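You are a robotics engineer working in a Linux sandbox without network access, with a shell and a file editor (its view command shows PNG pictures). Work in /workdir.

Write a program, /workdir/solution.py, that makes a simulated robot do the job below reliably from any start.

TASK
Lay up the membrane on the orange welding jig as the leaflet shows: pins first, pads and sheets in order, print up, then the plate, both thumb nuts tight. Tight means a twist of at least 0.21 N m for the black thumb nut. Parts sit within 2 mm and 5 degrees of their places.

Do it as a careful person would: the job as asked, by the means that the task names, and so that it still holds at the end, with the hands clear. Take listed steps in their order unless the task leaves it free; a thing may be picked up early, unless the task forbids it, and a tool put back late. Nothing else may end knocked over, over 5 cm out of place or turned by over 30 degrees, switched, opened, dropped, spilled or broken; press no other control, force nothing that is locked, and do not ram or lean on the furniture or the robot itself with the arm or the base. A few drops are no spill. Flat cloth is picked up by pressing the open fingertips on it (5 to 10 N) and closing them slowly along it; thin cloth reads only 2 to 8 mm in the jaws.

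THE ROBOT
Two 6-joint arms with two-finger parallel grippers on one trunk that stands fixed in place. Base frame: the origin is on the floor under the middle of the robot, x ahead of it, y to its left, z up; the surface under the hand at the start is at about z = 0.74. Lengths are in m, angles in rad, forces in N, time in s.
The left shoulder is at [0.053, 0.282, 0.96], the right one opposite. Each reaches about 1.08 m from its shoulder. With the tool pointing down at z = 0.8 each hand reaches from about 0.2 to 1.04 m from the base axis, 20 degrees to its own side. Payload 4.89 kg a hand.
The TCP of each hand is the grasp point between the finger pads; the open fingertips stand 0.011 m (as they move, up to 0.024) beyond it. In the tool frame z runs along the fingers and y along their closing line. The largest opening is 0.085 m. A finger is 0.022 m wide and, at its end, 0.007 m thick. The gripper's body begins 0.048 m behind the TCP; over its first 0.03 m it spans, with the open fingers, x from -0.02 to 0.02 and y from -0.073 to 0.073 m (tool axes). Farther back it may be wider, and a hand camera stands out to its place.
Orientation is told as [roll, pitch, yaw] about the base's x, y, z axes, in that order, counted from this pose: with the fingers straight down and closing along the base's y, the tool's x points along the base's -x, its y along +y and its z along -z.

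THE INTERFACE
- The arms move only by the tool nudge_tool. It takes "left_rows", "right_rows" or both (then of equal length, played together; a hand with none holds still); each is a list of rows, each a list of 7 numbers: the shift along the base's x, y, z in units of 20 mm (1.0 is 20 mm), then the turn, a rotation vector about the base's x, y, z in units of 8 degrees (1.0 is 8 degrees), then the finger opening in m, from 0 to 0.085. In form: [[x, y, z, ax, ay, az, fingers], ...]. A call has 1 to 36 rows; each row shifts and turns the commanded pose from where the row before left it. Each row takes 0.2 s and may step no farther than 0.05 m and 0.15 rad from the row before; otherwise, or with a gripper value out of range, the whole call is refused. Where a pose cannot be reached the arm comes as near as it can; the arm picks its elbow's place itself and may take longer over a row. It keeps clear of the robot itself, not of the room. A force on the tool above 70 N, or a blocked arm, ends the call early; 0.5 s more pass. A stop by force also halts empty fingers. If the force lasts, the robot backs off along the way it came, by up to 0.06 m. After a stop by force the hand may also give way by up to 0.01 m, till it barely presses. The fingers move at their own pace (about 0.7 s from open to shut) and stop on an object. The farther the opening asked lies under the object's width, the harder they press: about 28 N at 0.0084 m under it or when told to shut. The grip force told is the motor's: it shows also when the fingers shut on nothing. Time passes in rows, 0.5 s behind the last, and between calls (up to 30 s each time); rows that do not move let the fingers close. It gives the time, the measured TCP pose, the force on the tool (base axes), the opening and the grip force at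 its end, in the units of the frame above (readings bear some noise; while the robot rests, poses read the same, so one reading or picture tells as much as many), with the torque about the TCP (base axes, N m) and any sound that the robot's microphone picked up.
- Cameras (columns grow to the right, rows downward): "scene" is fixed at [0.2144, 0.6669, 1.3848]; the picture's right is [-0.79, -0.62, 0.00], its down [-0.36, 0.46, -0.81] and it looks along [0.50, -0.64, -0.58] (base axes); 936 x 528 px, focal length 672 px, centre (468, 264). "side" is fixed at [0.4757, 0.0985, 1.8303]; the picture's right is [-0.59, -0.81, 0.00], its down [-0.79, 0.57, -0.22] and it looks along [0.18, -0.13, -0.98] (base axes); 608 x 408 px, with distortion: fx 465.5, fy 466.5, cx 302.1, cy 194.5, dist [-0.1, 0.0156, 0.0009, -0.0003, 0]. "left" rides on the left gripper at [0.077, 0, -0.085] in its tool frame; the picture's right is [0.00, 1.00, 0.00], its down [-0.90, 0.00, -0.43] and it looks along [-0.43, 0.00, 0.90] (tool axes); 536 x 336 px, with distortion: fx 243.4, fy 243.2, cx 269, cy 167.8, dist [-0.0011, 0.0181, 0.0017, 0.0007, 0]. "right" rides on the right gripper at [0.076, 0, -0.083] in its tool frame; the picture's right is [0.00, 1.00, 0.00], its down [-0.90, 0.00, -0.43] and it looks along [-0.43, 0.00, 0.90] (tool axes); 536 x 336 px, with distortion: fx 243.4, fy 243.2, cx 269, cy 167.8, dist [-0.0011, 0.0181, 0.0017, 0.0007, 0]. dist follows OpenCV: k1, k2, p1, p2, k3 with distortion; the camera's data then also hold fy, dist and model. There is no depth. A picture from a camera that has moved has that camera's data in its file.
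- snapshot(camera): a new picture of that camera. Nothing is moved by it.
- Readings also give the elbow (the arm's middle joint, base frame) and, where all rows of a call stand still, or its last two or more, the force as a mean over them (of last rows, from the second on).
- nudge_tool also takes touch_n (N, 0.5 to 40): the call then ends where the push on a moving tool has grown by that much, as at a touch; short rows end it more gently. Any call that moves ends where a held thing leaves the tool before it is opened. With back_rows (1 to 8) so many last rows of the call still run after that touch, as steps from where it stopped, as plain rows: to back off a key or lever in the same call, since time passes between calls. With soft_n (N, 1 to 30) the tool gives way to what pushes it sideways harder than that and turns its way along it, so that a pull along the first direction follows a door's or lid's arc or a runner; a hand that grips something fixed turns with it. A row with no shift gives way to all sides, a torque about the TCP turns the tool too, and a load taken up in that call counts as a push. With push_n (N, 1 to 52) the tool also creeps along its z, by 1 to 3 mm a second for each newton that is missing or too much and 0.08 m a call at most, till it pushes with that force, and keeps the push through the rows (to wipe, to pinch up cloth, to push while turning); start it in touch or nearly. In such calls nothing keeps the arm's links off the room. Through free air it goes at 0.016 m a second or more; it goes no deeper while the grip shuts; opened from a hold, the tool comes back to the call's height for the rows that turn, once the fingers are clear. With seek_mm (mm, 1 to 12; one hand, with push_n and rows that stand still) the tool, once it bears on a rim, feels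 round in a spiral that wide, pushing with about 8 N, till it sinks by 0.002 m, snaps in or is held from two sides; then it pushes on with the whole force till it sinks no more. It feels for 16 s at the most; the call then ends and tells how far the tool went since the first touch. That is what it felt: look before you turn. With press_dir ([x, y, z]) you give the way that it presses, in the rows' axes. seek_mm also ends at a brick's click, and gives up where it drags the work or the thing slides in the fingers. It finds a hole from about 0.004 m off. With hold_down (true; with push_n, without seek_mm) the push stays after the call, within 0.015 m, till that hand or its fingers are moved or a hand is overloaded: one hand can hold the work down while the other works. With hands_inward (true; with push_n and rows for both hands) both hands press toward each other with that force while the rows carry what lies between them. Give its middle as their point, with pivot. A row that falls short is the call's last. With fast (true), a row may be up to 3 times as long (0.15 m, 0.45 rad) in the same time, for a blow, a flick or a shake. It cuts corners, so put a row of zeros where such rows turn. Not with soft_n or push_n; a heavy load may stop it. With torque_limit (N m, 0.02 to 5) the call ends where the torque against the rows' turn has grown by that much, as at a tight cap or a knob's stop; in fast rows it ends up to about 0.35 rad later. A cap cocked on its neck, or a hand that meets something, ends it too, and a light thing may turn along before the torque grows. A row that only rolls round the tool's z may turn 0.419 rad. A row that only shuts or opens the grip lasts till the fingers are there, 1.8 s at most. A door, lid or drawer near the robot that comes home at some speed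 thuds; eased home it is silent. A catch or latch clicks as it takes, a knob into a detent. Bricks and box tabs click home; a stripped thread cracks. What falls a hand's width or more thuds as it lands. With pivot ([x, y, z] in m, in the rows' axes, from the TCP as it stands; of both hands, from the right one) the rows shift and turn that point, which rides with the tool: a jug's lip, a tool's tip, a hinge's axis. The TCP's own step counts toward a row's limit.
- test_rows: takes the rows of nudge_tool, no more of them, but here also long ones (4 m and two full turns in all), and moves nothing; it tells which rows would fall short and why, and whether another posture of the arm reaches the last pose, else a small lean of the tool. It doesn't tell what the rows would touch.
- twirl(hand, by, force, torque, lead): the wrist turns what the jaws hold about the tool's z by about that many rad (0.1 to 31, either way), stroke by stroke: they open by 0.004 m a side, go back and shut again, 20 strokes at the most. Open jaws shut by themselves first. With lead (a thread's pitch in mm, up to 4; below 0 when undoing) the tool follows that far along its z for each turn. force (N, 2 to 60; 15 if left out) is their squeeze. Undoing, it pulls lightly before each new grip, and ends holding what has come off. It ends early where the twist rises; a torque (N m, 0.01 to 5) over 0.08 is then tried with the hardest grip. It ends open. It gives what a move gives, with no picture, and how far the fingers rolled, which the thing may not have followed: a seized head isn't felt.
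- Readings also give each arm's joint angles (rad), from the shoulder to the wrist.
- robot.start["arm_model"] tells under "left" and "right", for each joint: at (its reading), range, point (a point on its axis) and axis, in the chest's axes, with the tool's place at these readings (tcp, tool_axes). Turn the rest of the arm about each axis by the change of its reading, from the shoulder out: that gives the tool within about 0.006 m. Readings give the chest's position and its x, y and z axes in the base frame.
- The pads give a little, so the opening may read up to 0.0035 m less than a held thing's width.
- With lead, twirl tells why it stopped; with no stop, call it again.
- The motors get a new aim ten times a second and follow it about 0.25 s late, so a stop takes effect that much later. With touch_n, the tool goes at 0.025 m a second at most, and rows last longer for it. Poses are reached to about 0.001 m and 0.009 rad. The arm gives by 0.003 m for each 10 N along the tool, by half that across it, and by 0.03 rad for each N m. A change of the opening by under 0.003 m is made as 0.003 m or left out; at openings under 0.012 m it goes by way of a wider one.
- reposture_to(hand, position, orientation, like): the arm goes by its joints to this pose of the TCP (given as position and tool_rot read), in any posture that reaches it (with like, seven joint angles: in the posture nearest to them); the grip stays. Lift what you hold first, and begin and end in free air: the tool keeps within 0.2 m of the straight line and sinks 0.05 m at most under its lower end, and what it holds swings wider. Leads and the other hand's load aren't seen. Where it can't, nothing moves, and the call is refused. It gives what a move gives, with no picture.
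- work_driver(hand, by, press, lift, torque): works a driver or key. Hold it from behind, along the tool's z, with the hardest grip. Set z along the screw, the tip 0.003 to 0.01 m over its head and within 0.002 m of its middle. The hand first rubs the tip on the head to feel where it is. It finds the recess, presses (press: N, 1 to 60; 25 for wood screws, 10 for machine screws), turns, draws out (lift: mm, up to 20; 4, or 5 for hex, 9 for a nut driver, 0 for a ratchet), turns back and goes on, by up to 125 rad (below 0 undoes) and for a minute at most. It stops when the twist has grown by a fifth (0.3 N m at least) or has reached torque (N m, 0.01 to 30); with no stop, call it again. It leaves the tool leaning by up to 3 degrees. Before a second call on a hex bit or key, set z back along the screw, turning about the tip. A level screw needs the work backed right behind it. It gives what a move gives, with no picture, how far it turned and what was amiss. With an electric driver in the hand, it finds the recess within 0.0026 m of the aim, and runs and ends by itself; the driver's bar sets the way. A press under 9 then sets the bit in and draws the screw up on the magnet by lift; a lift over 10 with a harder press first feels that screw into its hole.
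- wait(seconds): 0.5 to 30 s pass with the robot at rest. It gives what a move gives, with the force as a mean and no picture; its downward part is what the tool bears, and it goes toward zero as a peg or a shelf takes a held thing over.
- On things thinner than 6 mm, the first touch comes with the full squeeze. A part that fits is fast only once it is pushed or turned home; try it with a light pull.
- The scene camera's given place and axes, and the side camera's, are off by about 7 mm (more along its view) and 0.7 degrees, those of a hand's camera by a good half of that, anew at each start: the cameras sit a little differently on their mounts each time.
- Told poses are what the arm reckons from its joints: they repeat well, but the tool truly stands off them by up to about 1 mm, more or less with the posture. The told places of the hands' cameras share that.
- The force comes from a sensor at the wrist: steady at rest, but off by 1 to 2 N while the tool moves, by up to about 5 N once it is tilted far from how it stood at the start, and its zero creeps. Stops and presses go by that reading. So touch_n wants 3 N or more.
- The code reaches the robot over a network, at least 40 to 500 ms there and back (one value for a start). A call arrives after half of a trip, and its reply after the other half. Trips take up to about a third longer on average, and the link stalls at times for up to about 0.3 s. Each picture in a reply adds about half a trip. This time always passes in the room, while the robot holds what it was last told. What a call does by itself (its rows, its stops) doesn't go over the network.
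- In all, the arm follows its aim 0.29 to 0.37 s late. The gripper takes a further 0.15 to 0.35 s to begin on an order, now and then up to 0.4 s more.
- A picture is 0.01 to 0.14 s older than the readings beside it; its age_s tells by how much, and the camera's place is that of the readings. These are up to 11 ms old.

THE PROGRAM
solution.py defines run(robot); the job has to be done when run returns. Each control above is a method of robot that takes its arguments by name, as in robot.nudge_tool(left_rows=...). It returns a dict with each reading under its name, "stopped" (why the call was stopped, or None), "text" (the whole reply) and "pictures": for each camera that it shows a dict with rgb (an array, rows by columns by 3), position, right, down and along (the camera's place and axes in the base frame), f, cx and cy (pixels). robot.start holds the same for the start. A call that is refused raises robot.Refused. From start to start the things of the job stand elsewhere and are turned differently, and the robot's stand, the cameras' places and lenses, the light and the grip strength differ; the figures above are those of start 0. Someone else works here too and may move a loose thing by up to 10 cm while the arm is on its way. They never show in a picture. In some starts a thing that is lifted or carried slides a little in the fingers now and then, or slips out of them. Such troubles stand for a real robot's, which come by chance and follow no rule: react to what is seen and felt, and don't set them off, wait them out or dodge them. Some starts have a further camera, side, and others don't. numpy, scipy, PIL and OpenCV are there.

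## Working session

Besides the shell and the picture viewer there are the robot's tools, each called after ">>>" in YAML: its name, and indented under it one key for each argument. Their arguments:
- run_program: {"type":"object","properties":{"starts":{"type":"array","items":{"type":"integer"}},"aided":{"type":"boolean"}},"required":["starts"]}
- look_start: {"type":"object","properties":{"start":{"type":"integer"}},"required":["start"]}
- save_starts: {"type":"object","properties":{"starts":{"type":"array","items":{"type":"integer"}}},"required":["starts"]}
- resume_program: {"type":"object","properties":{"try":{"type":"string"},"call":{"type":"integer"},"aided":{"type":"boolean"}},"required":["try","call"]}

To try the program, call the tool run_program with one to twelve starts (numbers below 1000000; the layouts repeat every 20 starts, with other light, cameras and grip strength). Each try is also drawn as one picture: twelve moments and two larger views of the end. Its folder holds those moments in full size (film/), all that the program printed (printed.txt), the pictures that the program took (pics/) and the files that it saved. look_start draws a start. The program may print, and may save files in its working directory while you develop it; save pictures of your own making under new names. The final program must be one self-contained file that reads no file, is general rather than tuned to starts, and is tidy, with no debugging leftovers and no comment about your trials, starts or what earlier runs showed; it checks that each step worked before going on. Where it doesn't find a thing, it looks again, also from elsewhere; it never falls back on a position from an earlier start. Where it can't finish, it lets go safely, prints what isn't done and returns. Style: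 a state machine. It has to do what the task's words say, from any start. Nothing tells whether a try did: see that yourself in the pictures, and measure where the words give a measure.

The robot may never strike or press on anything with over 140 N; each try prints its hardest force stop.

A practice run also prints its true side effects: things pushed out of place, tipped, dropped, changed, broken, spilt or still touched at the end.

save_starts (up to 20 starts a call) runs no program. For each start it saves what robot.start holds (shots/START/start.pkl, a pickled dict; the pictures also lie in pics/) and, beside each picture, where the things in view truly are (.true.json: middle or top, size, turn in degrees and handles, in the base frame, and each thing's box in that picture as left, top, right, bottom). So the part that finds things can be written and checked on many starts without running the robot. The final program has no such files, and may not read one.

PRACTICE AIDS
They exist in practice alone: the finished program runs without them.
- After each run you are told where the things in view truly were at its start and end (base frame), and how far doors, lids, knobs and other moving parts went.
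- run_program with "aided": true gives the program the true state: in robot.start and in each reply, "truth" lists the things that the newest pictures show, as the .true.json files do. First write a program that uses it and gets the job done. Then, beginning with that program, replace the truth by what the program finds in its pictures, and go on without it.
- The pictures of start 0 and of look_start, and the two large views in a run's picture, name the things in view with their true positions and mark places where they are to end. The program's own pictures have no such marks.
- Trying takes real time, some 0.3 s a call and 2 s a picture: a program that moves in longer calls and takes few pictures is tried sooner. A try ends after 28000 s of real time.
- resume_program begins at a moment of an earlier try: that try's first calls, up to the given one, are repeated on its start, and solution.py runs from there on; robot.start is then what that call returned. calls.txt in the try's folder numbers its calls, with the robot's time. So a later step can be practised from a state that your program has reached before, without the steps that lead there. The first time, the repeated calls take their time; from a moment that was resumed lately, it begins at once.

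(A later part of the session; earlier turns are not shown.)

```bash
cd /workdir && diff solution.py dev/solution_035.py; wc -l solution.py; ls
```

```text
6a7
> import re
1572,1574c1573,1574
< # N m, for one twirl after another: well over the 0.21 asked for, as single readings may overstate the twist,
< # and less once the nut must be down, as weak jaws slip over its lobes.
< TIGHT_TORQUES = (0.36, 0.36, 0.36, 0.32, 0.28, 0.26)
---
> TIGHT_TORQUE = 0.40         # N m; 0.21 are asked for, and single readings may overstate the twist
> SLIP_TORQUE = 0.33          # N m; a nut also counts as tight if weak jaws slip on it at this reading
1991c1991
<         for torque in TIGHT_TORQUES:
---
>         for _ in range(4):
1993,1994c1993,1995
<             reply = plan.arm.call('twirl', hand=plan.arm.name, by=31, lead=THREAD_PITCH_MM, torque=torque)
<             if 'rose to the torque' in reply['text']:
---
>             reply = plan.arm.call('twirl', hand=plan.arm.name, by=31, lead=THREAD_PITCH_MM, torque=TIGHT_TORQUE)
>             slip = re.search(r'slip, at about (\d+\.?\d*) N m', reply['text'])
>             if 'rose to the torque' in reply['text'] or slip and float(slip[1]) >= SLIP_TORQUE:
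2055 solution.py
__pycache__
dev
pics
runs
shots
solution.py
start0
tmp
truth_all.txt
```

>>> run_program:
  starts: [240,242]

```text
start 240: the program ran to its end; ended at 1050 s after 375 calls; force stops 0; side effects: none; picture: runs/045_start240/film.png
truly, at the start (base frame, m): silicone pad middle [0.782, 0.314, 0.769], turned -89.0 degrees; green circuit sheet middle [0.864, -0.278, 0.768], turned -91.0 degrees; yellow spacer sheet middle [0.864, 0.31, 0.768], turned -89.0 degrees; white circuit sheet middle [0.7, -0.276, 0.768], turned -91.0 degrees; blue face sheet middle [0.7, 0.312, 0.768], turned -89.0 degrees; silicone pad middle [0.782, -0.28, 0.769], turned -91.0 degrees; pressure plate middle [0.91, 0.017, 0.744], turned -91.0 degrees; register pin middle [0.862, 0.147, 0.754], turned -52.0 degrees; register pin middle [0.852, 0.022, 0.754], turned 87.0 degrees; register pin middle [0.804, -0.079, 0.754], turned 32.0 degrees; black thumb nut middle [0.809, 0.148, 0.749], turned 126.0 degrees; black thumb nut middle [0.595, 0.034, 0.749], turned -117.0 degrees; keycap middle [0.717, 0.52, 0.751], turned -85.0 degrees; keycap middle [0.764, 0.522, 0.751], turned -91.0 degrees; keycap middle [0.815, 0.523, 0.751], turned -88.0 degrees; keycap middle [0.715, 0.574, 0.751], turned -91.0 degrees
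truly, at the end (base frame, m): silicone pad middle [0.72, 0.017, 0.776], turned -90.0 degrees; green circuit sheet middle [0.72, 0.017, 0.771], turned -90.0 degrees; yellow spacer sheet middle [0.72, 0.017, 0.772], turned -90.0 degrees; white circuit sheet middle [0.72, 0.017, 0.773], turned -90.0 degrees; blue face sheet middle [0.72, 0.017, 0.774], turned -90.0 degrees; silicone pad middle [0.72, 0.018, 0.769], turned -90.0 degrees; pressure plate middle [0.72, 0.017, 0.782], turned -90.0 degrees; register pin middle [0.732, 0.099, 0.77], turned -52.0 degrees; register pin middle [0.708, 0.099, 0.77], turned 136.0 degrees; register pin middle [0.72, -0.065, 0.77], turned 82.0 degrees; black thumb nut middle [0.72, 0.125, 0.794], turned 38.0 degrees; black thumb nut middle [0.72, -0.091, 0.794], turned 172.0 degrees; keycap middle [0.717, 0.52, 0.751], turned -85.0 degrees; keycap middle [0.715, 0.574, 0.751], turned -91.0 degrees; keycap middle [0.715, 0.624, 0.751], turned -93.0 degrees; keycap middle [0.764, 0.522, 0.751], turned -91.0 degrees
Step 1 is done: pin
Step 2 is done: pin
Step 3 is done: pin
Step 4 is done: pad
Step 5 is done: green
Step 6 is done: yellow
Step 7 is done: white
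Step 8 is done: blue
Step 9 is done: pad
Step 10 is done: plate
Step 11 is done: nut
Step 12 is done: nut

start 242: the program ran to its end; ended at 1104 s after 437 calls; force stops 0; side effects: none; picture: runs/045_start242/film.png
truly, at the start (base frame, m): silicone pad middle [0.682, 0.264, 0.769], turned -89.0 degrees; green circuit sheet middle [0.764, -0.328, 0.768], turned -91.0 degrees; yellow spacer sheet middle [0.764, 0.26, 0.768], turned -89.0 degrees; white circuit sheet middle [0.6, -0.326, 0.768], turned -91.0 degrees; blue face sheet middle [0.6, 0.262, 0.768], turned -89.0 degrees; silicone pad middle [0.682, -0.33, 0.769], turned -91.0 degrees; pressure plate middle [0.795, -0.028, 0.744], turned -96.0 degrees; register pin middle [0.702, 0.048, 0.754], turned -34.0 degrees; register pin middle [0.73, -0.033, 0.758], turned -90.0 degrees; register pin middle [0.73, -0.075, 0.758], turned -90.0 degrees; black thumb nut middle [0.696, 0.1, 0.749], turned -16.0 degrees; black thumb nut middle [0.866, -0.348, 0.749], turned -119.0 degrees; keycap middle [0.715, 0.473, 0.751], turned -88.0 degrees; keycap middle [0.664, 0.472, 0.751], turned -91.0 degrees; keycap middle [0.763, 0.471, 0.751], turned -88.0 degrees; keycap middle [0.617, 0.47, 0.751], turned -85.0 degrees
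truly, at the end (base frame, m): silicone pad middle [0.62, -0.033, 0.769], turned -90.0 degrees; green circuit sheet middle [0.62, -0.033, 0.771], turned -90.0 degrees; yellow spacer sheet middle [0.62, -0.033, 0.772], turned -90.0 degrees; white circuit sheet middle [0.62, -0.033, 0.773], turned -90.0 degrees; blue face sheet middle [0.62, -0.033, 0.774], turned -90.0 degrees; silicone pad middle [0.62, -0.034, 0.776], turned -90.0 degrees; pressure plate middle [0.62, -0.034, 0.782], turned -90.0 degrees; register pin middle [0.632, 0.049, 0.771], turned -45.0 degrees; register pin middle [0.62, -0.115, 0.771], turned -134.0 degrees; black thumb nut middle [0.62, 0.075, 0.794], turned 63.0 degrees; black thumb nut middle [0.62, -0.141, 0.794], turned -58.0 degrees; keycap middle [0.617, 0.47, 0.751], turned -85.0 degrees; keycap middle [0.615, 0.524, 0.751], turned -91.0 degrees; keycap middle [0.615, 0.574, 0.751], turned -93.0 degrees; keycap middle [0.664, 0.472, 0.751], turned -91.0 degrees; keycap middle [0.666, 0.523, 0.751], turned -94.0 degrees
Step 1 is done: pin
Step 2 is done: pin
Step 3 is done: pin
Step 4 is done: pad
Step 5 is done: green
Step 6 is done: yellow
Step 7 is done: white
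Step 8 is done: blue
Step 9 is done: pad
Step 10 is done: plate
Step 11 is done: nut
pick: the nut is not in the jaws
Step 12 is done: nut
```

```bash
cd /workdir && grep -n "twirl" runs/045_start240/calls.txt | cut -c1-330 | tail -12; echo; grep -n "twirl" runs/045_start242/calls.txt | cut -c1-330 | tail -12; echo; tail -60 runs/045_start242/calls.txt | cut -c1-220
```

```text
343:343 730.7 s twirl
344:344 794.0 s twirl
345:345 830.6 s twirl
367:367 935.2 s twirl
368:368 998.3 s twirl
369:369 1034.2 s twirl

355:355 667.1 s twirl
356:356 730.6 s twirl
357:357 781.6 s twirl
429:429 960.8 s twirl
430:430 1025.9 s twirl
431:431 1089.3 s twirl

378 814.8 s nudge_tool
379 814.9 s snapshot
380 816.4 s nudge_tool
381 816.4 s snapshot
382 817.9 s nudge_tool
383 818.0 s snapshot
384 819.3 s nudge_tool
385 819.4 s snapshot
386 831.0 s nudge_tool
387 831.0 s snapshot
388 832.5 s nudge_tool
389 832.6 s snapshot
390 833.8 s nudge_tool
391 833.9 s snapshot
392 837.4 s nudge_tool
393 838.7 s nudge_tool
394 839.7 s nudge_tool
395 840.8 s nudge_tool
396 841.9 s nudge_tool
397 842.9 s nudge_tool
398 846.0 s nudge_tool
399 848.1 s nudge_tool
400 850.3 s nudge_tool
401 857.0 s nudge_tool
402 858.3 s nudge_tool
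403 861.0 s nudge_tool
404 862.5 s nudge_tool
405 864.4 s nudge_tool
406 867.4 s nudge_tool
407 871.1 s nudge_tool
408 871.1 s snapshot
409 872.5 s nudge_tool
410 872.5 s snapshot
411 873.6 s nudge_tool
412 873.7 s snapshot
413 874.9 s nudge_tool
414 876.2 s nudge_tool
415 877.3 s nudge_tool
416 878.3 s nudge_tool
417 881.2 s nudge_tool
418 882.9 s nudge_tool
419 885.1 s nudge_tool
420 887.2 s nudge_tool
421 887.3 s snapshot
422 888.4 s nudge_tool
423 889.5 s nudge_tool
424 890.5 s nudge_tool
425 891.7 s nudge_tool
426 892.8 s nudge_tool
427 892.9 s snapshot
428 895.1 s nudge_tool
429 960.8 s twirl
430 1025.9 s twirl
431 1089.3 s twirl
432 1090.8 s nudge_tool
433 1092.0 s nudge_tool
434 1094.9 s nudge_tool
435 1098.7 s nudge_tool
436 1099.8 s nudge_tool
437 1103.9 s nudge_tool
```

View /workdir/runs/045_start242/film.png

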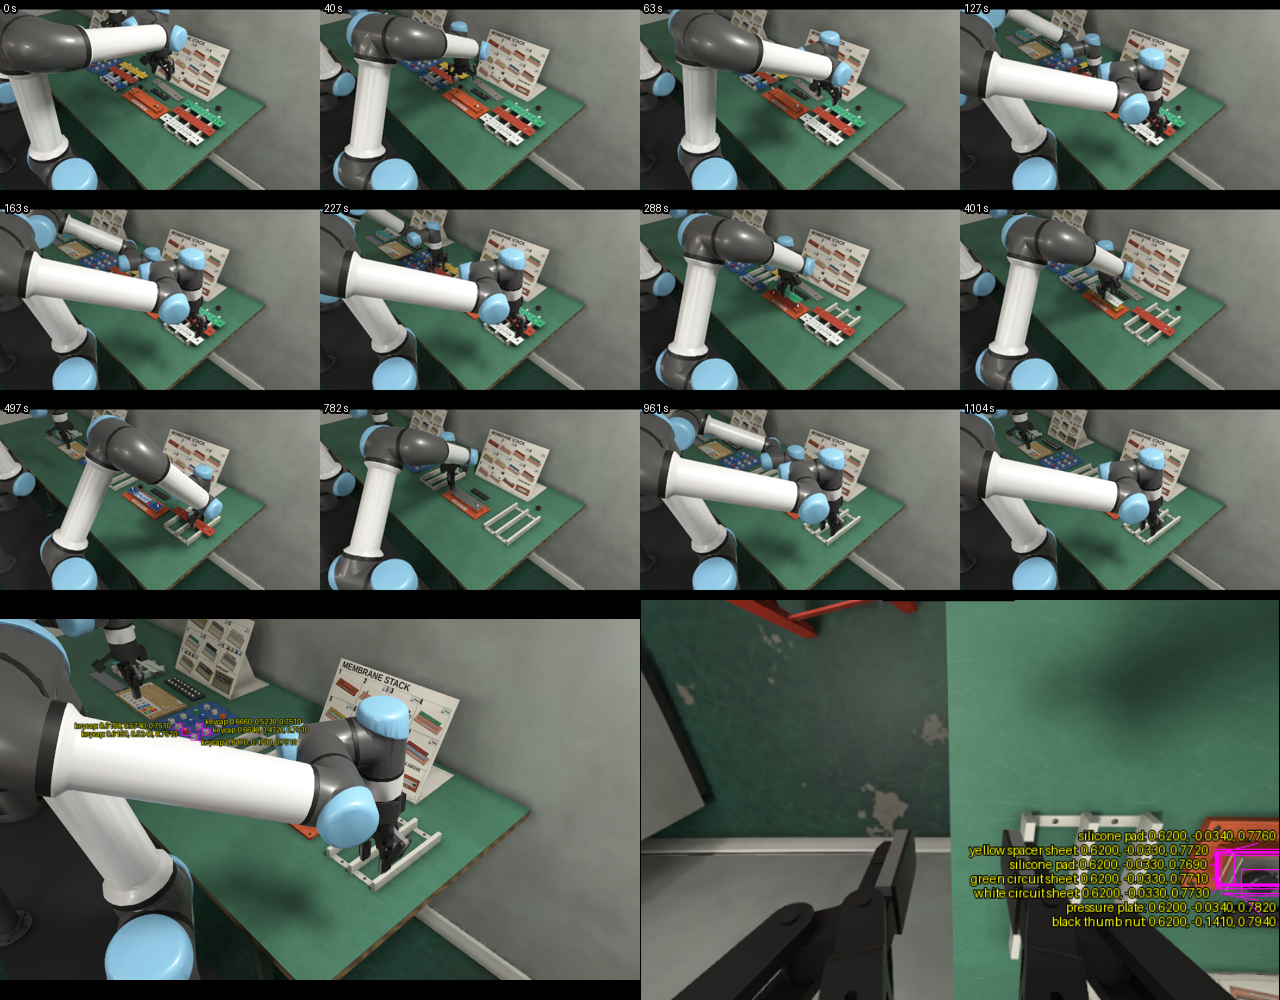

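```bash
cd /workdir && cat runs/036_start242/printed.txt | tail -8; ls runs/045_start242/pics | tail -22; sed -n 1,400p dev/src/h_job.py
```

```text
Step 6 is done: yellow
Step 7 is done: white
Step 8 is done: blue
Step 9 is done: pad
Step 10 is done: plate
tighten: the nut does not get tight
Step 11 is done: nut
Step 12 is done: nut
427_right.json
427_right.png
429_right.json
429_right.png
431_right.json
431_right.png
434_right.json
434_right.png
436_right.json
436_right.png
438_right.json
438_right.png
455_left.json
455_left.png
457_left.json
457_left.png
459_left.json
459_left.png
469_left.json
469_left.png
475_left.json
475_left.png


# ---------------------------------------------------------------- the job

# Where a hand looks from, for the left hand: its place relative to the jig and its yaw or pitch.
CALIBRATION_LOOKS = (((0, 0, 0.135), 0.0), ((0, -0.07, 0.125), np.pi / 2), ((0, 0, 0.16), -0.8),
                     ((0, 0.07, 0.125), -np.pi / 2), ((0, 0.10, 0.095), -np.pi / 2))
SURVEY_LOOKS = (((-0.15, 0.09, 0.20), 0.0), ((0.0, 0.09, 0.20), 0.0), ((0.14, 0.09, 0.19), 0.0),
                ((0.22, 0.30, 0.20), -0.3), ((0.14, 0.30, 0.19), 0.0), ((0.0, 0.30, 0.20), 0.0),
                ((-0.15, 0.30, 0.20), 0.0))
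SURVEY_SHIFTS = ((0, 0, 0), (0.03, -0.07, -0.02), (-0.06, 0.05, -0.02))
SEARCH_LOOKS = ((0.07, 0.05), (-0.02, 0.05), (-0.11, 0.05), (-0.11, -0.05), (-0.02, -0.05), (0.07, -0.05))
GATE = 0.25                 # how far along the jig's axis a layer is still clear of the studs
THREAD_PITCH_MM = 1.25
# N m, for one twirl after another: well over the 0.21 asked for, as single readings may overstate the twist,
# and less once the nut must be down, as weak jaws slip over its lobes.
TIGHT_TORQUES = (0.36, 0.36, 0.36, 0.32, 0.28, 0.26)
MOST_TRIES = 16             # in one step of the leaflet


class Job:
    """The state machine. Each state is a method that returns the next state, or None at the end."""

    def __init__(self, robot):
        self.link = Link(robot)
        self.arms = [Arm(self.link, 'left'), Arm(self.link, 'right')]
        self.bench = self.planner = self.plan = None
        self.step = 0           # how many steps of the leaflet are done
        self.tries = self.surveys = 0
        self.holding = False
        self.focus = None       # the place to look at if there is trouble
        self.lost = {}          # for each kind, where one last left the jaws
        self.failed = None      # the state that had trouble last

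    def run(self):
        state = self.find_jig
        while state:
            try:
                state = state()
            except (Trouble, ValueError, cv2.error) as trouble:
                print(f'{state.__name__}: {trouble}')
                self.tries += 1
                self.failed = state
                state = None if state == self.finish else self.finish if state == self.recover else self.recover
        if self.step < len(LEAFLET):
            print('Not done:', ', '.join(LEAFLET[self.step:]))

    # ------------------------------------------------------------ getting about

    def load(self, arm):
        """What the arm holds, as a Box in its tool's frame."""
        if self.holding and arm is self.plan.arm:
            return Box(self.plan.part.kind, self.plan.held.inverse())
        return None

    def aloft(self, arm, tool):
        return self.planner.aloft(tool, self.load(arm))

    def travel(self, arm, goal, opening=None):
        """Rise over the things on the bench, go round the leaflet if need be, and end at goal."""
        ends = [self.aloft(arm, pose) for pose in (arm.aim, goal)]
        tall = self.bench.of_kind('leaflet') + self.bench.of_kind('wall')
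        load = self.load(arm)

        def room(pose):
            solids = [*hand_solids(pose, WIDE_OPEN), *([pose(load.corners())] if load else [])]
            return gaps(np.array(solids), pose.R, tall).min() if tall else 1.0

        wanted = min(0.02, *(room(pose) - 0.002 for pose in ends))
        for back in (0.0, 0.08, 0.16, 0.24):
            way = [ends[0], *(pose.shifted((-back, 0, 0)) for pose in ends), ends[1]]
            if all(room(pose) > wanted for pose in arm.path(way, 0.02)):
                break
        else:
            raise Trouble('there is no way past the leaflet')
        if opening is not None and ends[0].p[2] > arm.aim.p[2] + 0.002:
            arm.go(ends[0])
        arm.go(*way, goal, opening=opening, step=0.025 if load else 0.045)

    def park(self, arm):
        goal = Pose((0.46, 0.47 * arm.side + self.bench.jig.p[1] / 2, self.bench.height + 0.24), tool_axes(0))
        if np.linalg.norm(arm.pose.p - goal.p) > 0.02:
            self.travel(arm, goal)

    def use(self, arm):
        """Make room for this arm."""
        for other in self.arms:
            if other is not arm:
                self.park(other)

    def arms_near(self, point):
        return sorted(self.arms, key=lambda arm: abs(arm.pose.p[1] - point[1]))

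    def looks(self, arm, poses, at=None):
        """Views from as many of these poses as the arm gets to; it leans about a point to reach far ones."""
        self.use(arm)
        views = []
        for pose in poses:
            pose = self.aloft(arm, arm.leaning_out(pose, pose.p if at is None else at))
            if self.planner.cost(arm, pose, (WIDE_OPEN,), self.bench.boxes()) < np.inf:
                self.travel(arm, pose, WIDE_OPEN)
                views.append(arm.look())
        return views

    def take_in(self, views, area):
        """Bring the bench up to date; the longer a step takes, the fainter a find may be."""
        self.bench.update(views, area, LEAFLET[self.step], np.interp(self.tries, (2, 8), (SURE_SCORE, FAIR_SCORE)))

    def feel(self, arm, point, force=4.0, reach=0.004):
        """How much higher than a point the end of a shut finger meets something."""
        axes = tool_axes(np.copysign(np.pi / 2, split_axes(arm.aim.R)[0]))
        touch = Pose(point + fingertip(0.0) * UP + 0.004 * axes[:, 1], axes)
        self.travel(arm, touch.shifted((reach + 0.025) * UP), 0.0)
        higher = arm.lower(touch.p[2] - reach, force) - reach
        arm.go(self.aloft(arm, arm.aim))
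        return higher

    # ------------------------------------------------------------ states: getting to know the bench

    def find_jig(self):
        views = []
        for x, y, z, pitch in ((0.56, 0.22, 0.28, 0.0), (0.60, 0.18, 0.34, -0.3), (0.50, 0.30, 0.34, -0.15)):
            for arm in self.arms:
                arm.go(Pose((x, y * arm.side, BENCH + z), tool_axes(0, (0, pitch))), opening=WIDE_OPEN)
                views.append(arm.look())
            jig = find_jig(views, ((0.65, 0), (0.4, 0.5)), BENCH)
            if jig:
                self.bench = Bench(jig)
                self.planner = Planner(self.bench)
                return self.calibrate
        raise Trouble('the jig is not in sight')

    def calibrate(self):
        """Each arm feels the height of the jig's bed, and fits the jig and its camera's mounting."""
        rough = self.bench.jig
        for arm in self.arms:
            arm.mounting = np.zeros(6)
            views = self.looks(arm, [Pose(rough.p + np.multiply(place, (1, arm.side, 1)), tool_axes(yaw * arm.side))
                                     for place, yaw in CALIBRATION_LOOKS])
            higher = self.feel(arm, rough(BED_SIZE[2] * UP), reach=0.015)
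            fit = fit_jig(views, rough.shifted(higher * UP))
            if abs(higher) > 0.013 or fit.share < 0.7:
                raise Trouble(f'the {arm.name} arm cannot make out the jig')
            arm.jig, arm.mounting = fit.pose, fit.mounting
        left, right = (arm.jig for arm in self.arms)
        self.bench = Bench(Pose((left.p + right.p) / 2, left.R))
        self.planner = Planner(self.bench)
        return self.survey

    def survey(self):
        """Both hands look over the whole bench, each time from other places."""
        origin = self.bench.jig.p
        shift = SURVEY_SHIFTS[self.surveys % len(SURVEY_SHIFTS)]
        self.surveys += 1
        views = []
        for arm in self.arms_near(origin):
            views += self.looks(arm, [Pose(origin + np.add(place, shift) * (1, arm.side, 1), tool_axes(0, (0, pitch)))
                                      for place, pitch in SURVEY_LOOKS])
        self.take_in(views, self.bench.whole)
        return self.choose

    def search(self):
        """Look round the place of the last trouble."""
        kind, (x, y, _) = LEAFLET[self.step], self.focus
        spin = Pose.flat(x, y, self.bench.height + 0.15, 0.25 * (self.tries % 3 - 1))
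        poses = [spin * Pose((*place, 0), FINGERS_DOWN) for place in SEARCH_LOOKS]
        views = self.looks(self.arms_near(self.focus)[0], poses)
        self.take_in(views, ((x, y), (0.25 if kind in LAYERS else 0.14,) * 2))
        return self.survey if self.bench.missing(kind) else self.choose

    # ------------------------------------------------------------ states: taking a part

    def choose(self):
        """Take a part that the next step calls for: one that has strayed, else the handiest."""
        if self.step == len(LEAFLET) or self.tries > MOST_TRIES:
            return self.finish
        self.tries += 1
        kind = LEAFLET[self.step]
        parts = sorted(self.bench.of_kind(kind), key=self.bench.undisturbed)
        if kind == 'pad':       # one that has fallen must not get under the other
            unseen = self.bench.missing(kind) and self.tries < MOST_TRIES / 2
            parts = [] if unseen else [part for part in parts if part.gap(self.bench.stack) < 0.02] or parts
        self.focus = parts[0].middle if parts else self.lost.get(kind)
        seat = self.bench.seat_under(parts[0]) if parts and kind != 'nut' else None
        check = self.check_pin if kind == 'pin' else self.check_layer
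        if seat is not None and self.failed != check:
            arm = self.arms_near(self.focus)[0]
            self.use(arm)
            self.plan = Plan(parts[0], arm=arm, goal=arm.jig * Pose(seat))
            return check
        plans = [self.planner.plan(part, self.arms) for part in parts]
        self.plan = min(plans, key=lambda plan: plan.cost + 100 * self.bench.undisturbed(plan.part), default=None)
        if plans and self.plan.cost < np.inf:
            return self.inspect
        if plans and kind in SHEETS and self.bench.carries(self.plan.part):
            return self.drag if self.bench.edge > 0 else self.find_edge
        if plans and kind in LAYERS:
            return self.shove
        raise Trouble(f'no {kind} can be gripped' if parts else f'no {kind} is in sight')

    def find_edge(self):
        """Feel where the bench ends in front."""
        arm = self.arms_near(self.focus)[0]
        self.use(arm)
        off, on = NEAREST_X, self.bench.jig.p[0] - 0.15
        while on - off > 0.005:
            x = (on + off) / 2
            met = self.feel(arm, np.array([x, 0.0, self.bench.height]), reach=0.006) > -0.003
            off, on = (off, x) if met else (x, on)
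        self.bench.edge = on
        return self.drag

    def drag(self):
        """Press the fingertips on a sheet that lies on the bench, and draw it to where it can be gripped."""
        part = self.plan.part
        arm, tools, poses = self.planner.drag(part, self.arms_near(part.middle))
        self.use(arm)
        self.travel(arm, tools[0].shifted(0.022 * UP), 0.0)
        arm.lower(tools[0].p[2] - 0.009, 4.0)
        arm.move(rest=4, push_n=8)
        arm.move(*(tool.shifted(arm.aim.p - tools[0].p) for tool in tools), push_n=8)
        arm.go(self.aloft(arm, arm.aim))
        part.pose, self.focus = poses[-1], poses[-1].p
        return self.search

    def shove(self):
        """Set the shut fingers down beside a layer that lies too close to something, and push it away from there."""
        part = self.plan.part
        arm, tools, poses = self.planner.shove(part, self.arms_near(part.middle))
        self.use(arm)
        self.travel(arm, self.aloft(arm, tools[0]), 0.0)
        if arm.lower(tools[0].p[2], 4.0) < 0.002:
            arm.move(*tools, touch_n=12)
            reached = np.argmin([np.linalg.norm(tool.p - arm.pose.p) for tool in tools])
            part.pose, self.focus = poses[reached], poses[reached].p
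            arm.go(arm.aim.shifted(0.004 * unit(tools[0].p - tools[-1].p)))
        arm.go(self.aloft(arm, arm.aim))
        return self.search

    def inspect(self):
        """Look at the part from close by, and plan the grip anew on what is seen."""
        arm, part = self.plan.arm, self.plan.part
        self.focus = part.middle
        poses = [self.plan.tool.nudged((x, y, -0.075, 0, 0, 0)) for x, y in ((-0.05, 0.03), (-0.01, -0.04), (0, 0))]
        if not self.bench.confirm(self.looks(arm, poses, part.middle), part):
            raise Trouble(f'the {part.kind} is not where it seemed to be')
        self.plan = self.planner.plan(part, [arm])
        return self.pick if self.plan.cost < np.inf else self.choose

    def pick(self):
        plan = self.plan
        arm, part, way, tool = plan.arm, plan.part, plan.way, plan.tool
        rise = (part.hull() @ way).max() + 0.006 - (hand_solids(tool, plan.width) @ way).min()
        above = tool.shifted(rise * way)
        self.travel(arm, self.aloft(arm, above), plan.opening)
        arm.go(above)
        arm.settle(above)
        if arm.advance(-rise * way, 5.0) > 0.0015:
            raise Trouble(f'the fingers met something on their way to the {part.kind}')
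        if plan.pressing:
            arm.move(rest=5, push_n=3)
            arm.move(opening=plan.width - plan.hold.squeeze, rest=6, push_n=3)
            plan.grip = plan.start.inverse() * tool.shifted((arm.pose.p - tool.p) * UP)
        arm.jaws(plan.width - plan.hold.squeeze)
        self.holding, plan.held = True, plan.grip
        self.check_hold()
        seat = self.bench.seat_under(part) if part.kind == 'nut' else None
        if seat is not None:
            plan.goal = arm.jig * Pose(seat)
            return self.tighten
        if plan.rest is not None:
            return self.set_down
        return {'pin': self.insert_pin, 'nut': self.start_nut}.get(part.kind, self.carry_layer)

    def grips_part(self):
        return abs(self.plan.arm.width - self.plan.width) < 0.002

    def check_hold(self):
        if not self.grips_part():
            raise Trouble(f'the {self.plan.part.kind} is not in the jaws')

    def carry(self, tool):
        """Lift the part gently, drawing it out from under the stack if need be, and bring it over a tool pose."""
        arm, part, jig = self.plan.arm, self.plan.part, self.bench.jig
        if part.kind in LAYERS and part.top < jig.p[2] + BED_SIZE[2] + 0.003 and part.gap(self.bench.stack) < 0.003:
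            arm.go(arm.aim.shifted((np.copysign(0.007, part.middle[0] - jig.p[0]), 0, 0)))
        arm.go(self.aloft(arm, arm.aim), step=0.012)
        self.check_hold()
        self.travel(arm, self.aloft(arm, tool))

    def look_at_grip(self):
        """See how the part sits in the jaws; they hide a pin."""
        self.check_hold()
        plan = self.plan
        kind = plan.part.kind
        if kind != 'pin':
            view = plan.arm.look(0.075)
            if kind == 'nut':
                fit = fit_nut([view], view.tool * plan.held.inverse(), (0.0005, 0.002, 0.0003, 0, 0, 0))
            else:
                fit = fit_held_layer(view, kind, plan.held)
            if fit.share > 0.45:
                plan.held = fit.pose.inverse() * view.tool

    def held_pose(self):
        """The pose of the part in the jaws, in the jig's frame."""
        arm = self.plan.arm
        return arm.jig.inverse() * arm.pose * self.plan.held.inverse()

    def let_go(self, pose):
        """Open the jaws and rise; the part is then reckoned to be at this pose."""
        plan = self.plan
        self.holding, plan.part.pose, self.focus = False, pose, pose.p
        plan.arm.jaws(plan.width + plan.hold.room[-1])
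        plan.arm.go(self.aloft(plan.arm, plan.arm.aim), step=0.015)

    def set_down(self):
        """Put the part where it can be gripped anew."""
        plan = self.plan
        tool = plan.goal * plan.grip
        self.carry(tool)
        plan.arm.go(tool.shifted(0.015 * UP))
        plan.arm.lower(tool.p[2] - 0.002, 3.5)
        self.check_hold()
        self.let_go(plan.goal)
        return self.choose

    # ------------------------------------------------------------ states: fitting a part

    def tool_for(self, pose):
        """The tool's pose that puts the part in the jaws at a pose in the jig's frame."""
        plan = self.plan
        tool = plan.arm.jig * pose * plan.held
        if self.planner.cost(plan.arm, tool, (plan.width,), self.bench.boxes(plan.part)) == np.inf:
            raise Trouble(f'the {plan.part.kind} sits too crookedly in the jaws')
        return tool

    def align(self, height):
        """Hold the part over its place with its underside at this height, going by what the camera sees."""
        plan = self.plan
        goal = plan.arm.jig.inverse() * plan.goal
        goal.p[2] = height
        for _ in range(4):
            self.look_at_grip()
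            miss = goal.inverse() * self.held_pose()
            aside = np.hypot(*miss.p[:2]) + abs(miss.yaw) * plan.part.size[1] / 2
            if aside < 0.0008 and miss.near(Pose(), 0.002, 0.025):
                return
            tool = self.tool_for(goal)
            plan.arm.go(tool)
            plan.arm.settle(tool)

    def sink(self, height, touch, slack):
        """Lower a pin or nut to a height on the jig; if it stops more than a slack short, feel round for the hole."""
        arm = self.plan.arm
        arm.lower(arm.pose.p[2] + height - self.held_pose().p[2], touch)
        self.check_hold()
        if self.held_pose().p[2] > height + slack:
            arm.move(rest=3, push_n=10, seek_mm=4)
        if self.held_pose().p[2] > height + slack:
            raise Trouble(f'the {self.plan.part.kind} does not go home')

    def insert_pin(self):
        plan = self.plan
        self.carry(plan.goal * plan.grip)
        self.align(BED_SIZE[2] + 0.004)
        self.sink(PIN_SEAT - 0.002, 6.0, 0.006)
        self.let_go(plan.goal)
        return self.check_pin

    def check_pin(self):
        if abs(self.feel(self.plan.arm, self.plan.goal(SIZES['pin'][2] * UP))) > 0.002:
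            raise Trouble('the pin is not felt in its bushing')
        return self.next_step

    def carry_layer(self):
        """From a rack, a layer is kept low over the bars and then over the jig's axis, so that it cannot fall far."""
        plan = self.plan
        arm, start = plan.arm, self.held_pose()
        if plan.part.kind == 'plate' or abs(start.p[1]) < GATE - 0.02 or not start.near(Pose(start.p), 1, 0.2):
            self.carry(plan.goal * plan.grip)
            return self.lay_layer
        x, y, z = start.p + 0.036 * UP
        gate = np.copysign(GATE, y)
        for way in ([Pose((x, y, z), start.R)], [Pose((x, gate, z)), Pose((0, gate, z))]):
            arm.go(*(arm.jig * pose * plan.held for pose in way), step=0.02)
            self.look_at_grip()
        arm.go(*(self.tool_for(Pose((0, y, STUD_SIZE[2] + 0.026))) for y in (gate, 0)), step=0.025)
        return self.lay_layer

    def lay_layer(self):
        """Lower the layer over the studs until the fingertips are just above the stack, and let it settle."""
        plan = self.plan
        arm = plan.arm
        for _ in range(4):
            self.align(STUD_SIZE[2] + 0.005)
            above = arm.aim
            tips = hand_solids(arm.pose, plan.width)[..., 2].min()
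            lowest = min(tips - 0.0015, arm.jig(self.held_pose().p)[2] + 0.001)
            arm.lower(arm.pose.p[2] + plan.goal.p[2] - lowest, 6.0)
```

```bash
cd /workdir && sed -n 400,520p dev/src/h_job.py; tmp/py - <<'E'
from PIL import Image
import glob
fs=sorted(glob.glob('runs/045_start242/pics/*.png'))[-11:]
ims=[Image.open(f).convert('RGB') for f in fs]
W,H=ims[0].size
o=Image.new('RGB',(W*3,H*4))
from PIL import ImageDraw
for i,(f,im) in enumerate(zip(fs,ims)):
    ImageDraw.Draw(im).text((4,4),f.split('/')[-1],fill='yellow')
    o.paste(im,((i%3)*W,(i//3)*H))
o.save('tmp/v242.png')
E
```

```text
            arm.lower(arm.pose.p[2] + plan.goal.p[2] - lowest, 6.0)
            self.look_at_grip()
            if self.held_pose()([(*stud, 0) for stud in STUDS])[:, 2].max() < STUD_SIZE[2] - 0.006:
                self.let_go(plan.goal)
                return self.check_layer
            arm.go(above.shifted(0.01 * UP), step=0.012)
        raise Trouble(f'the {plan.part.kind} does not go over the studs')

    def check_layer(self):
        """See that the layer is uppermost, and feel that it lies flat; press it down where it does not."""
        arm, part, goal = self.plan.arm, self.plan.part, self.plan.goal
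        top = goal.shifted(part.size[2] * UP)
        if part.kind != 'pad':
            over = Pose(goal.p + 0.09 * UP, tool_axes(np.copysign(np.pi / 2, split_axes(arm.aim.R)[0])))
            views = self.looks(arm, [over.nudged((0.035, 0, 0, 0, 0, 0))], goal.p)
            if not any(shows_on_top(view, part.kind, LEAFLET[self.step - 1], top) for view in views):
                raise Trouble(f'the {part.kind} is not seen on the stack')
        for y in (0, -0.055, 0.055, 0, 0.055, -0.055, 0):
            higher = self.feel(arm, top((0, y, 0)), 8.0 if y else 4.0)
            if abs(higher) < 0.0013 and not y:
                return self.next_step
            if not -0.002 < higher < 0.012:
                break
        raise Trouble(f'the {part.kind} does not lie flat on the stack')

    def start_nut(self):
        self.carry(self.plan.goal * self.plan.grip)
        self.align(STUD_SIZE[2] + 0.004)
        self.sink(STUD_SIZE[2] - 0.009, 4.0, 0.007)
        return self.tighten

    def tighten(self):
        plan = self.plan
        self.holding, plan.part.pose, self.focus = False, plan.goal, plan.goal.p
        for torque in TIGHT_TORQUES:
            self.tries += 1
            reply = plan.arm.call('twirl', hand=plan.arm.name, by=31, lead=THREAD_PITCH_MM, torque=torque)
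            if 'rose to the torque' in reply['text']:
                self.let_go(plan.goal)
                return self.check_nut
        raise Trouble('the nut does not get tight')

    def check_nut(self):
        if abs(self.feel(self.plan.arm, self.plan.goal((0, 0, SIZES['nut'][2])))) > 0.002:
            raise Trouble('the nut is not felt down on the plate')
        return self.next_step

    def next_step(self):
        self.plan.part.pose, self.plan.part.placed = self.plan.goal, True
        print(f'Step {self.step + 1} is done: {self.plan.part.kind}')
        self.step += 1
        self.tries, self.failed, self.planner.failures = 0, None, set()
        return self.choose

    # ------------------------------------------------------------ states: trouble and the end

    def recover(self):
        """Free the hand, and find out anew where things are."""
        plan = self.plan
        if plan and plan.start:
            self.planner.failures.add(plan)
        if self.holding:
            plan.arm.jaws(plan.arm.opening)
            if self.grips_part():
                return self.release if self.failed == self.set_down else self.put_back
            self.bench.forget(plan.part)
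            self.let_go(plan.arm.pose * plan.held.inverse())
            self.lost[plan.part.kind] = self.focus
        if self.tries > MOST_TRIES:
            return self.finish
        if not all(arm.jig for arm in self.arms):
            return self.calibrate if self.bench else self.find_jig
        return self.survey if self.focus is None or self.failed == self.search else self.search

    def put_back(self):
        """A layer goes back to where it was, and a pin or nut to a free spot."""
        plan = self.plan
        aside = self.planner.with_goal(replace(plan, rest=0.0)) if plan.part.kind in PROFILES else None
        plan.goal = aside.goal if aside and aside.cost < np.inf else plan.start
        return self.set_down

    def release(self):
        """Put the part down on whatever is under it."""
        plan = self.plan
        arm = plan.arm
        arm.lower(arm.pose.p[2] + self.bench.height - arm.pose(self.load(arm).corners())[:, 2].min(), 3.5)
        self.bench.forget(plan.part)
        self.let_go(arm.pose * plan.held.inverse())
        return self.recover

    def finish(self):
        if self.bench:
            for arm in self.arms:
                self.park(arm)
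        return None


def run(robot):
    Job(robot).run()
```

View /workdir/tmp/v242.png

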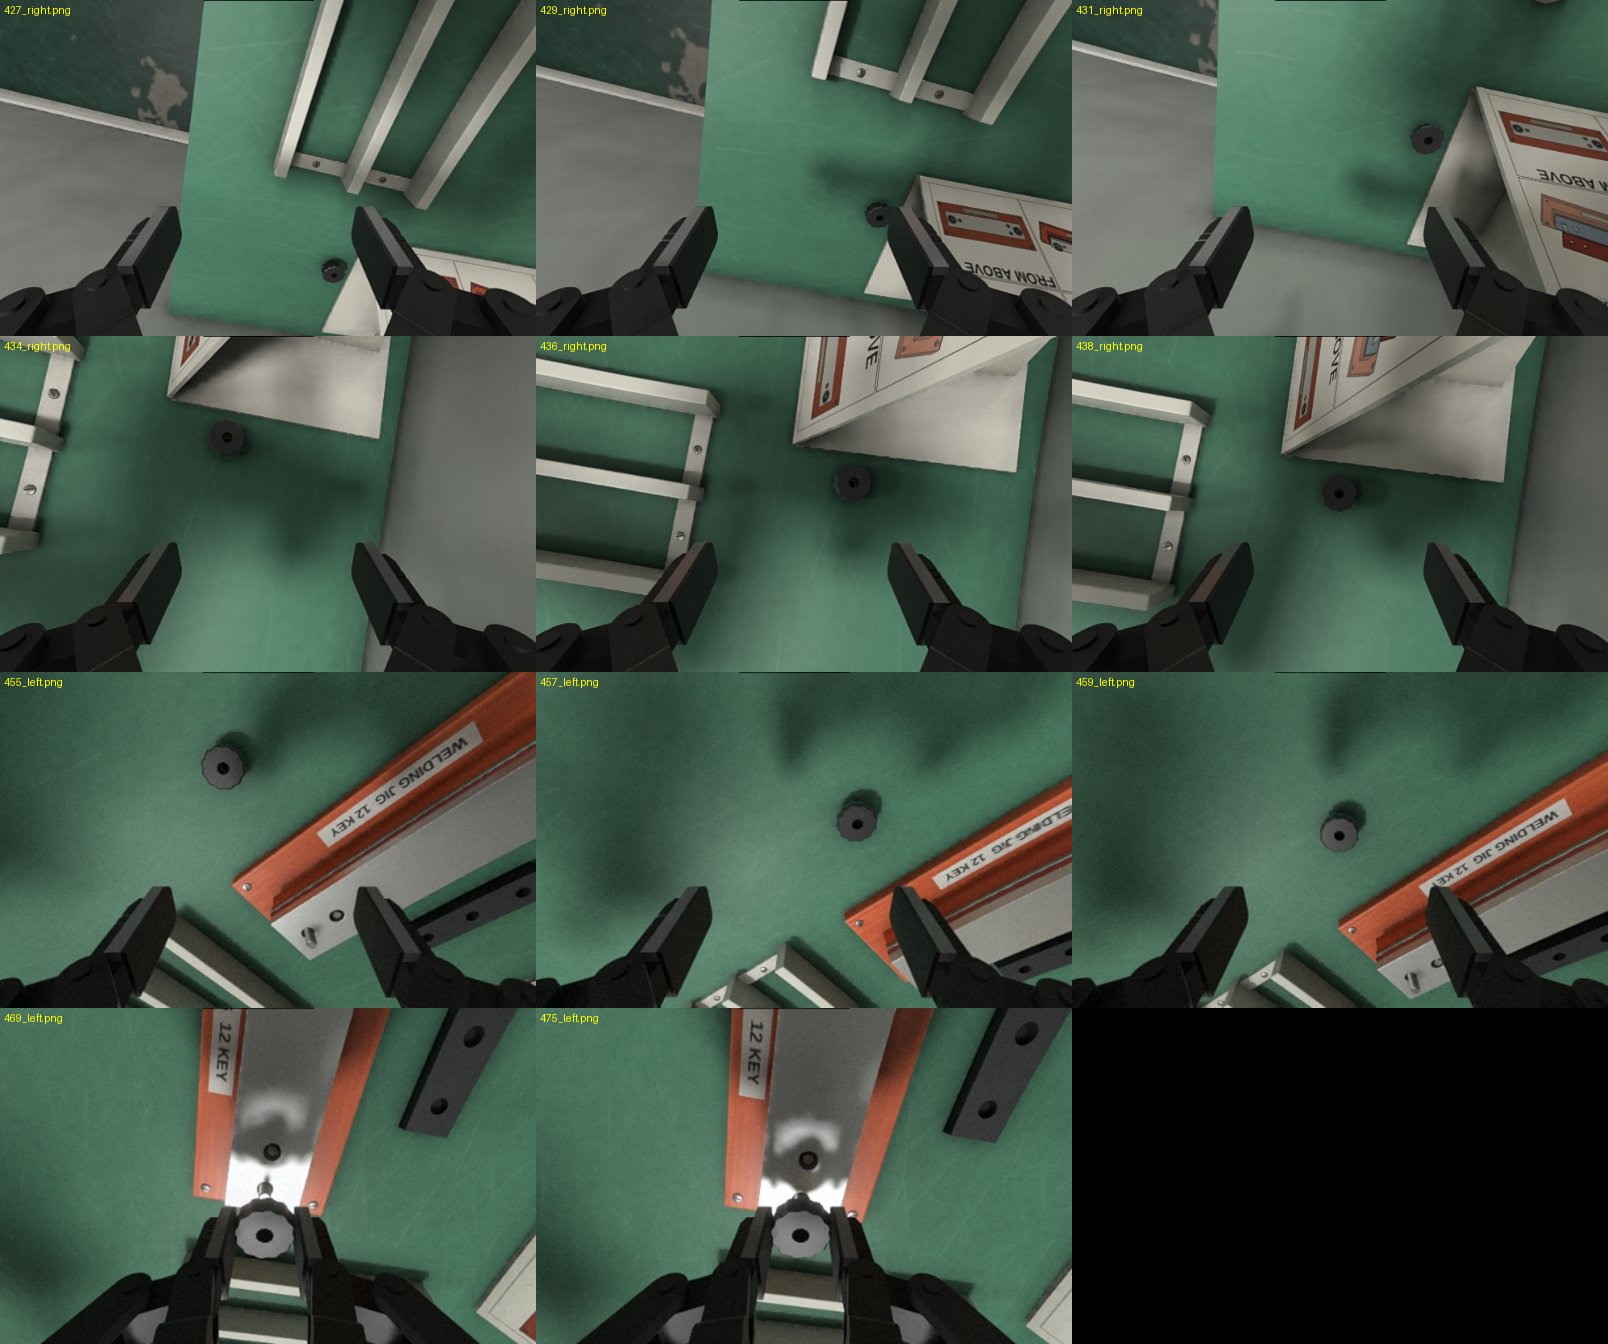

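```bash
cd /workdir && sed -n 355,380p runs/045_start242/calls.txt | tr '\n' ';'; tmp/py - <<'E'
from PIL import Image
import glob
fs=sorted(glob.glob('runs/045_start242/pics/*.png'))[-20:-11]
ims=[Image.open(f).convert('RGB') for f in fs]
W,H=ims[0].size
o=Image.new('RGB',(W*3,H*3))
from PIL import ImageDraw
for i,(f,im) in enumerate(zip(fs,ims)):
    ImageDraw.Draw(im).text((4,4),f.split('/')[-1],fill='yellow')
    o.paste(im,((i%3)*W,(i//3)*H))
o.save('tmp/v242.png')
E
```

```text
355 667.1 s twirl;356 730.6 s twirl;357 781.6 s twirl;358 783.1 s nudge_tool;359 784.4 s nudge_tool;360 786.4 s nudge_tool;361 789.8 s nudge_tool;362 790.9 s nudge_tool;363 796.0 s nudge_tool;364 796.1 s snapshot;365 797.2 s nudge_tool;366 797.2 s snapshot;367 799.2 s nudge_tool;368 800.5 s nudge_tool;369 803.4 s nudge_tool;370 805.2 s nudge_tool;371 806.5 s nudge_tool;372 808.4 s nudge_tool;373 810.2 s nudge_tool;374 812.1 s nudge_tool;375 812.1 s snapshot;376 813.4 s nudge_tool;377 813.5 s snapshot;378 814.8 s nudge_tool;379 814.9 s snapshot;380 816.4 s nudge_tool;
```

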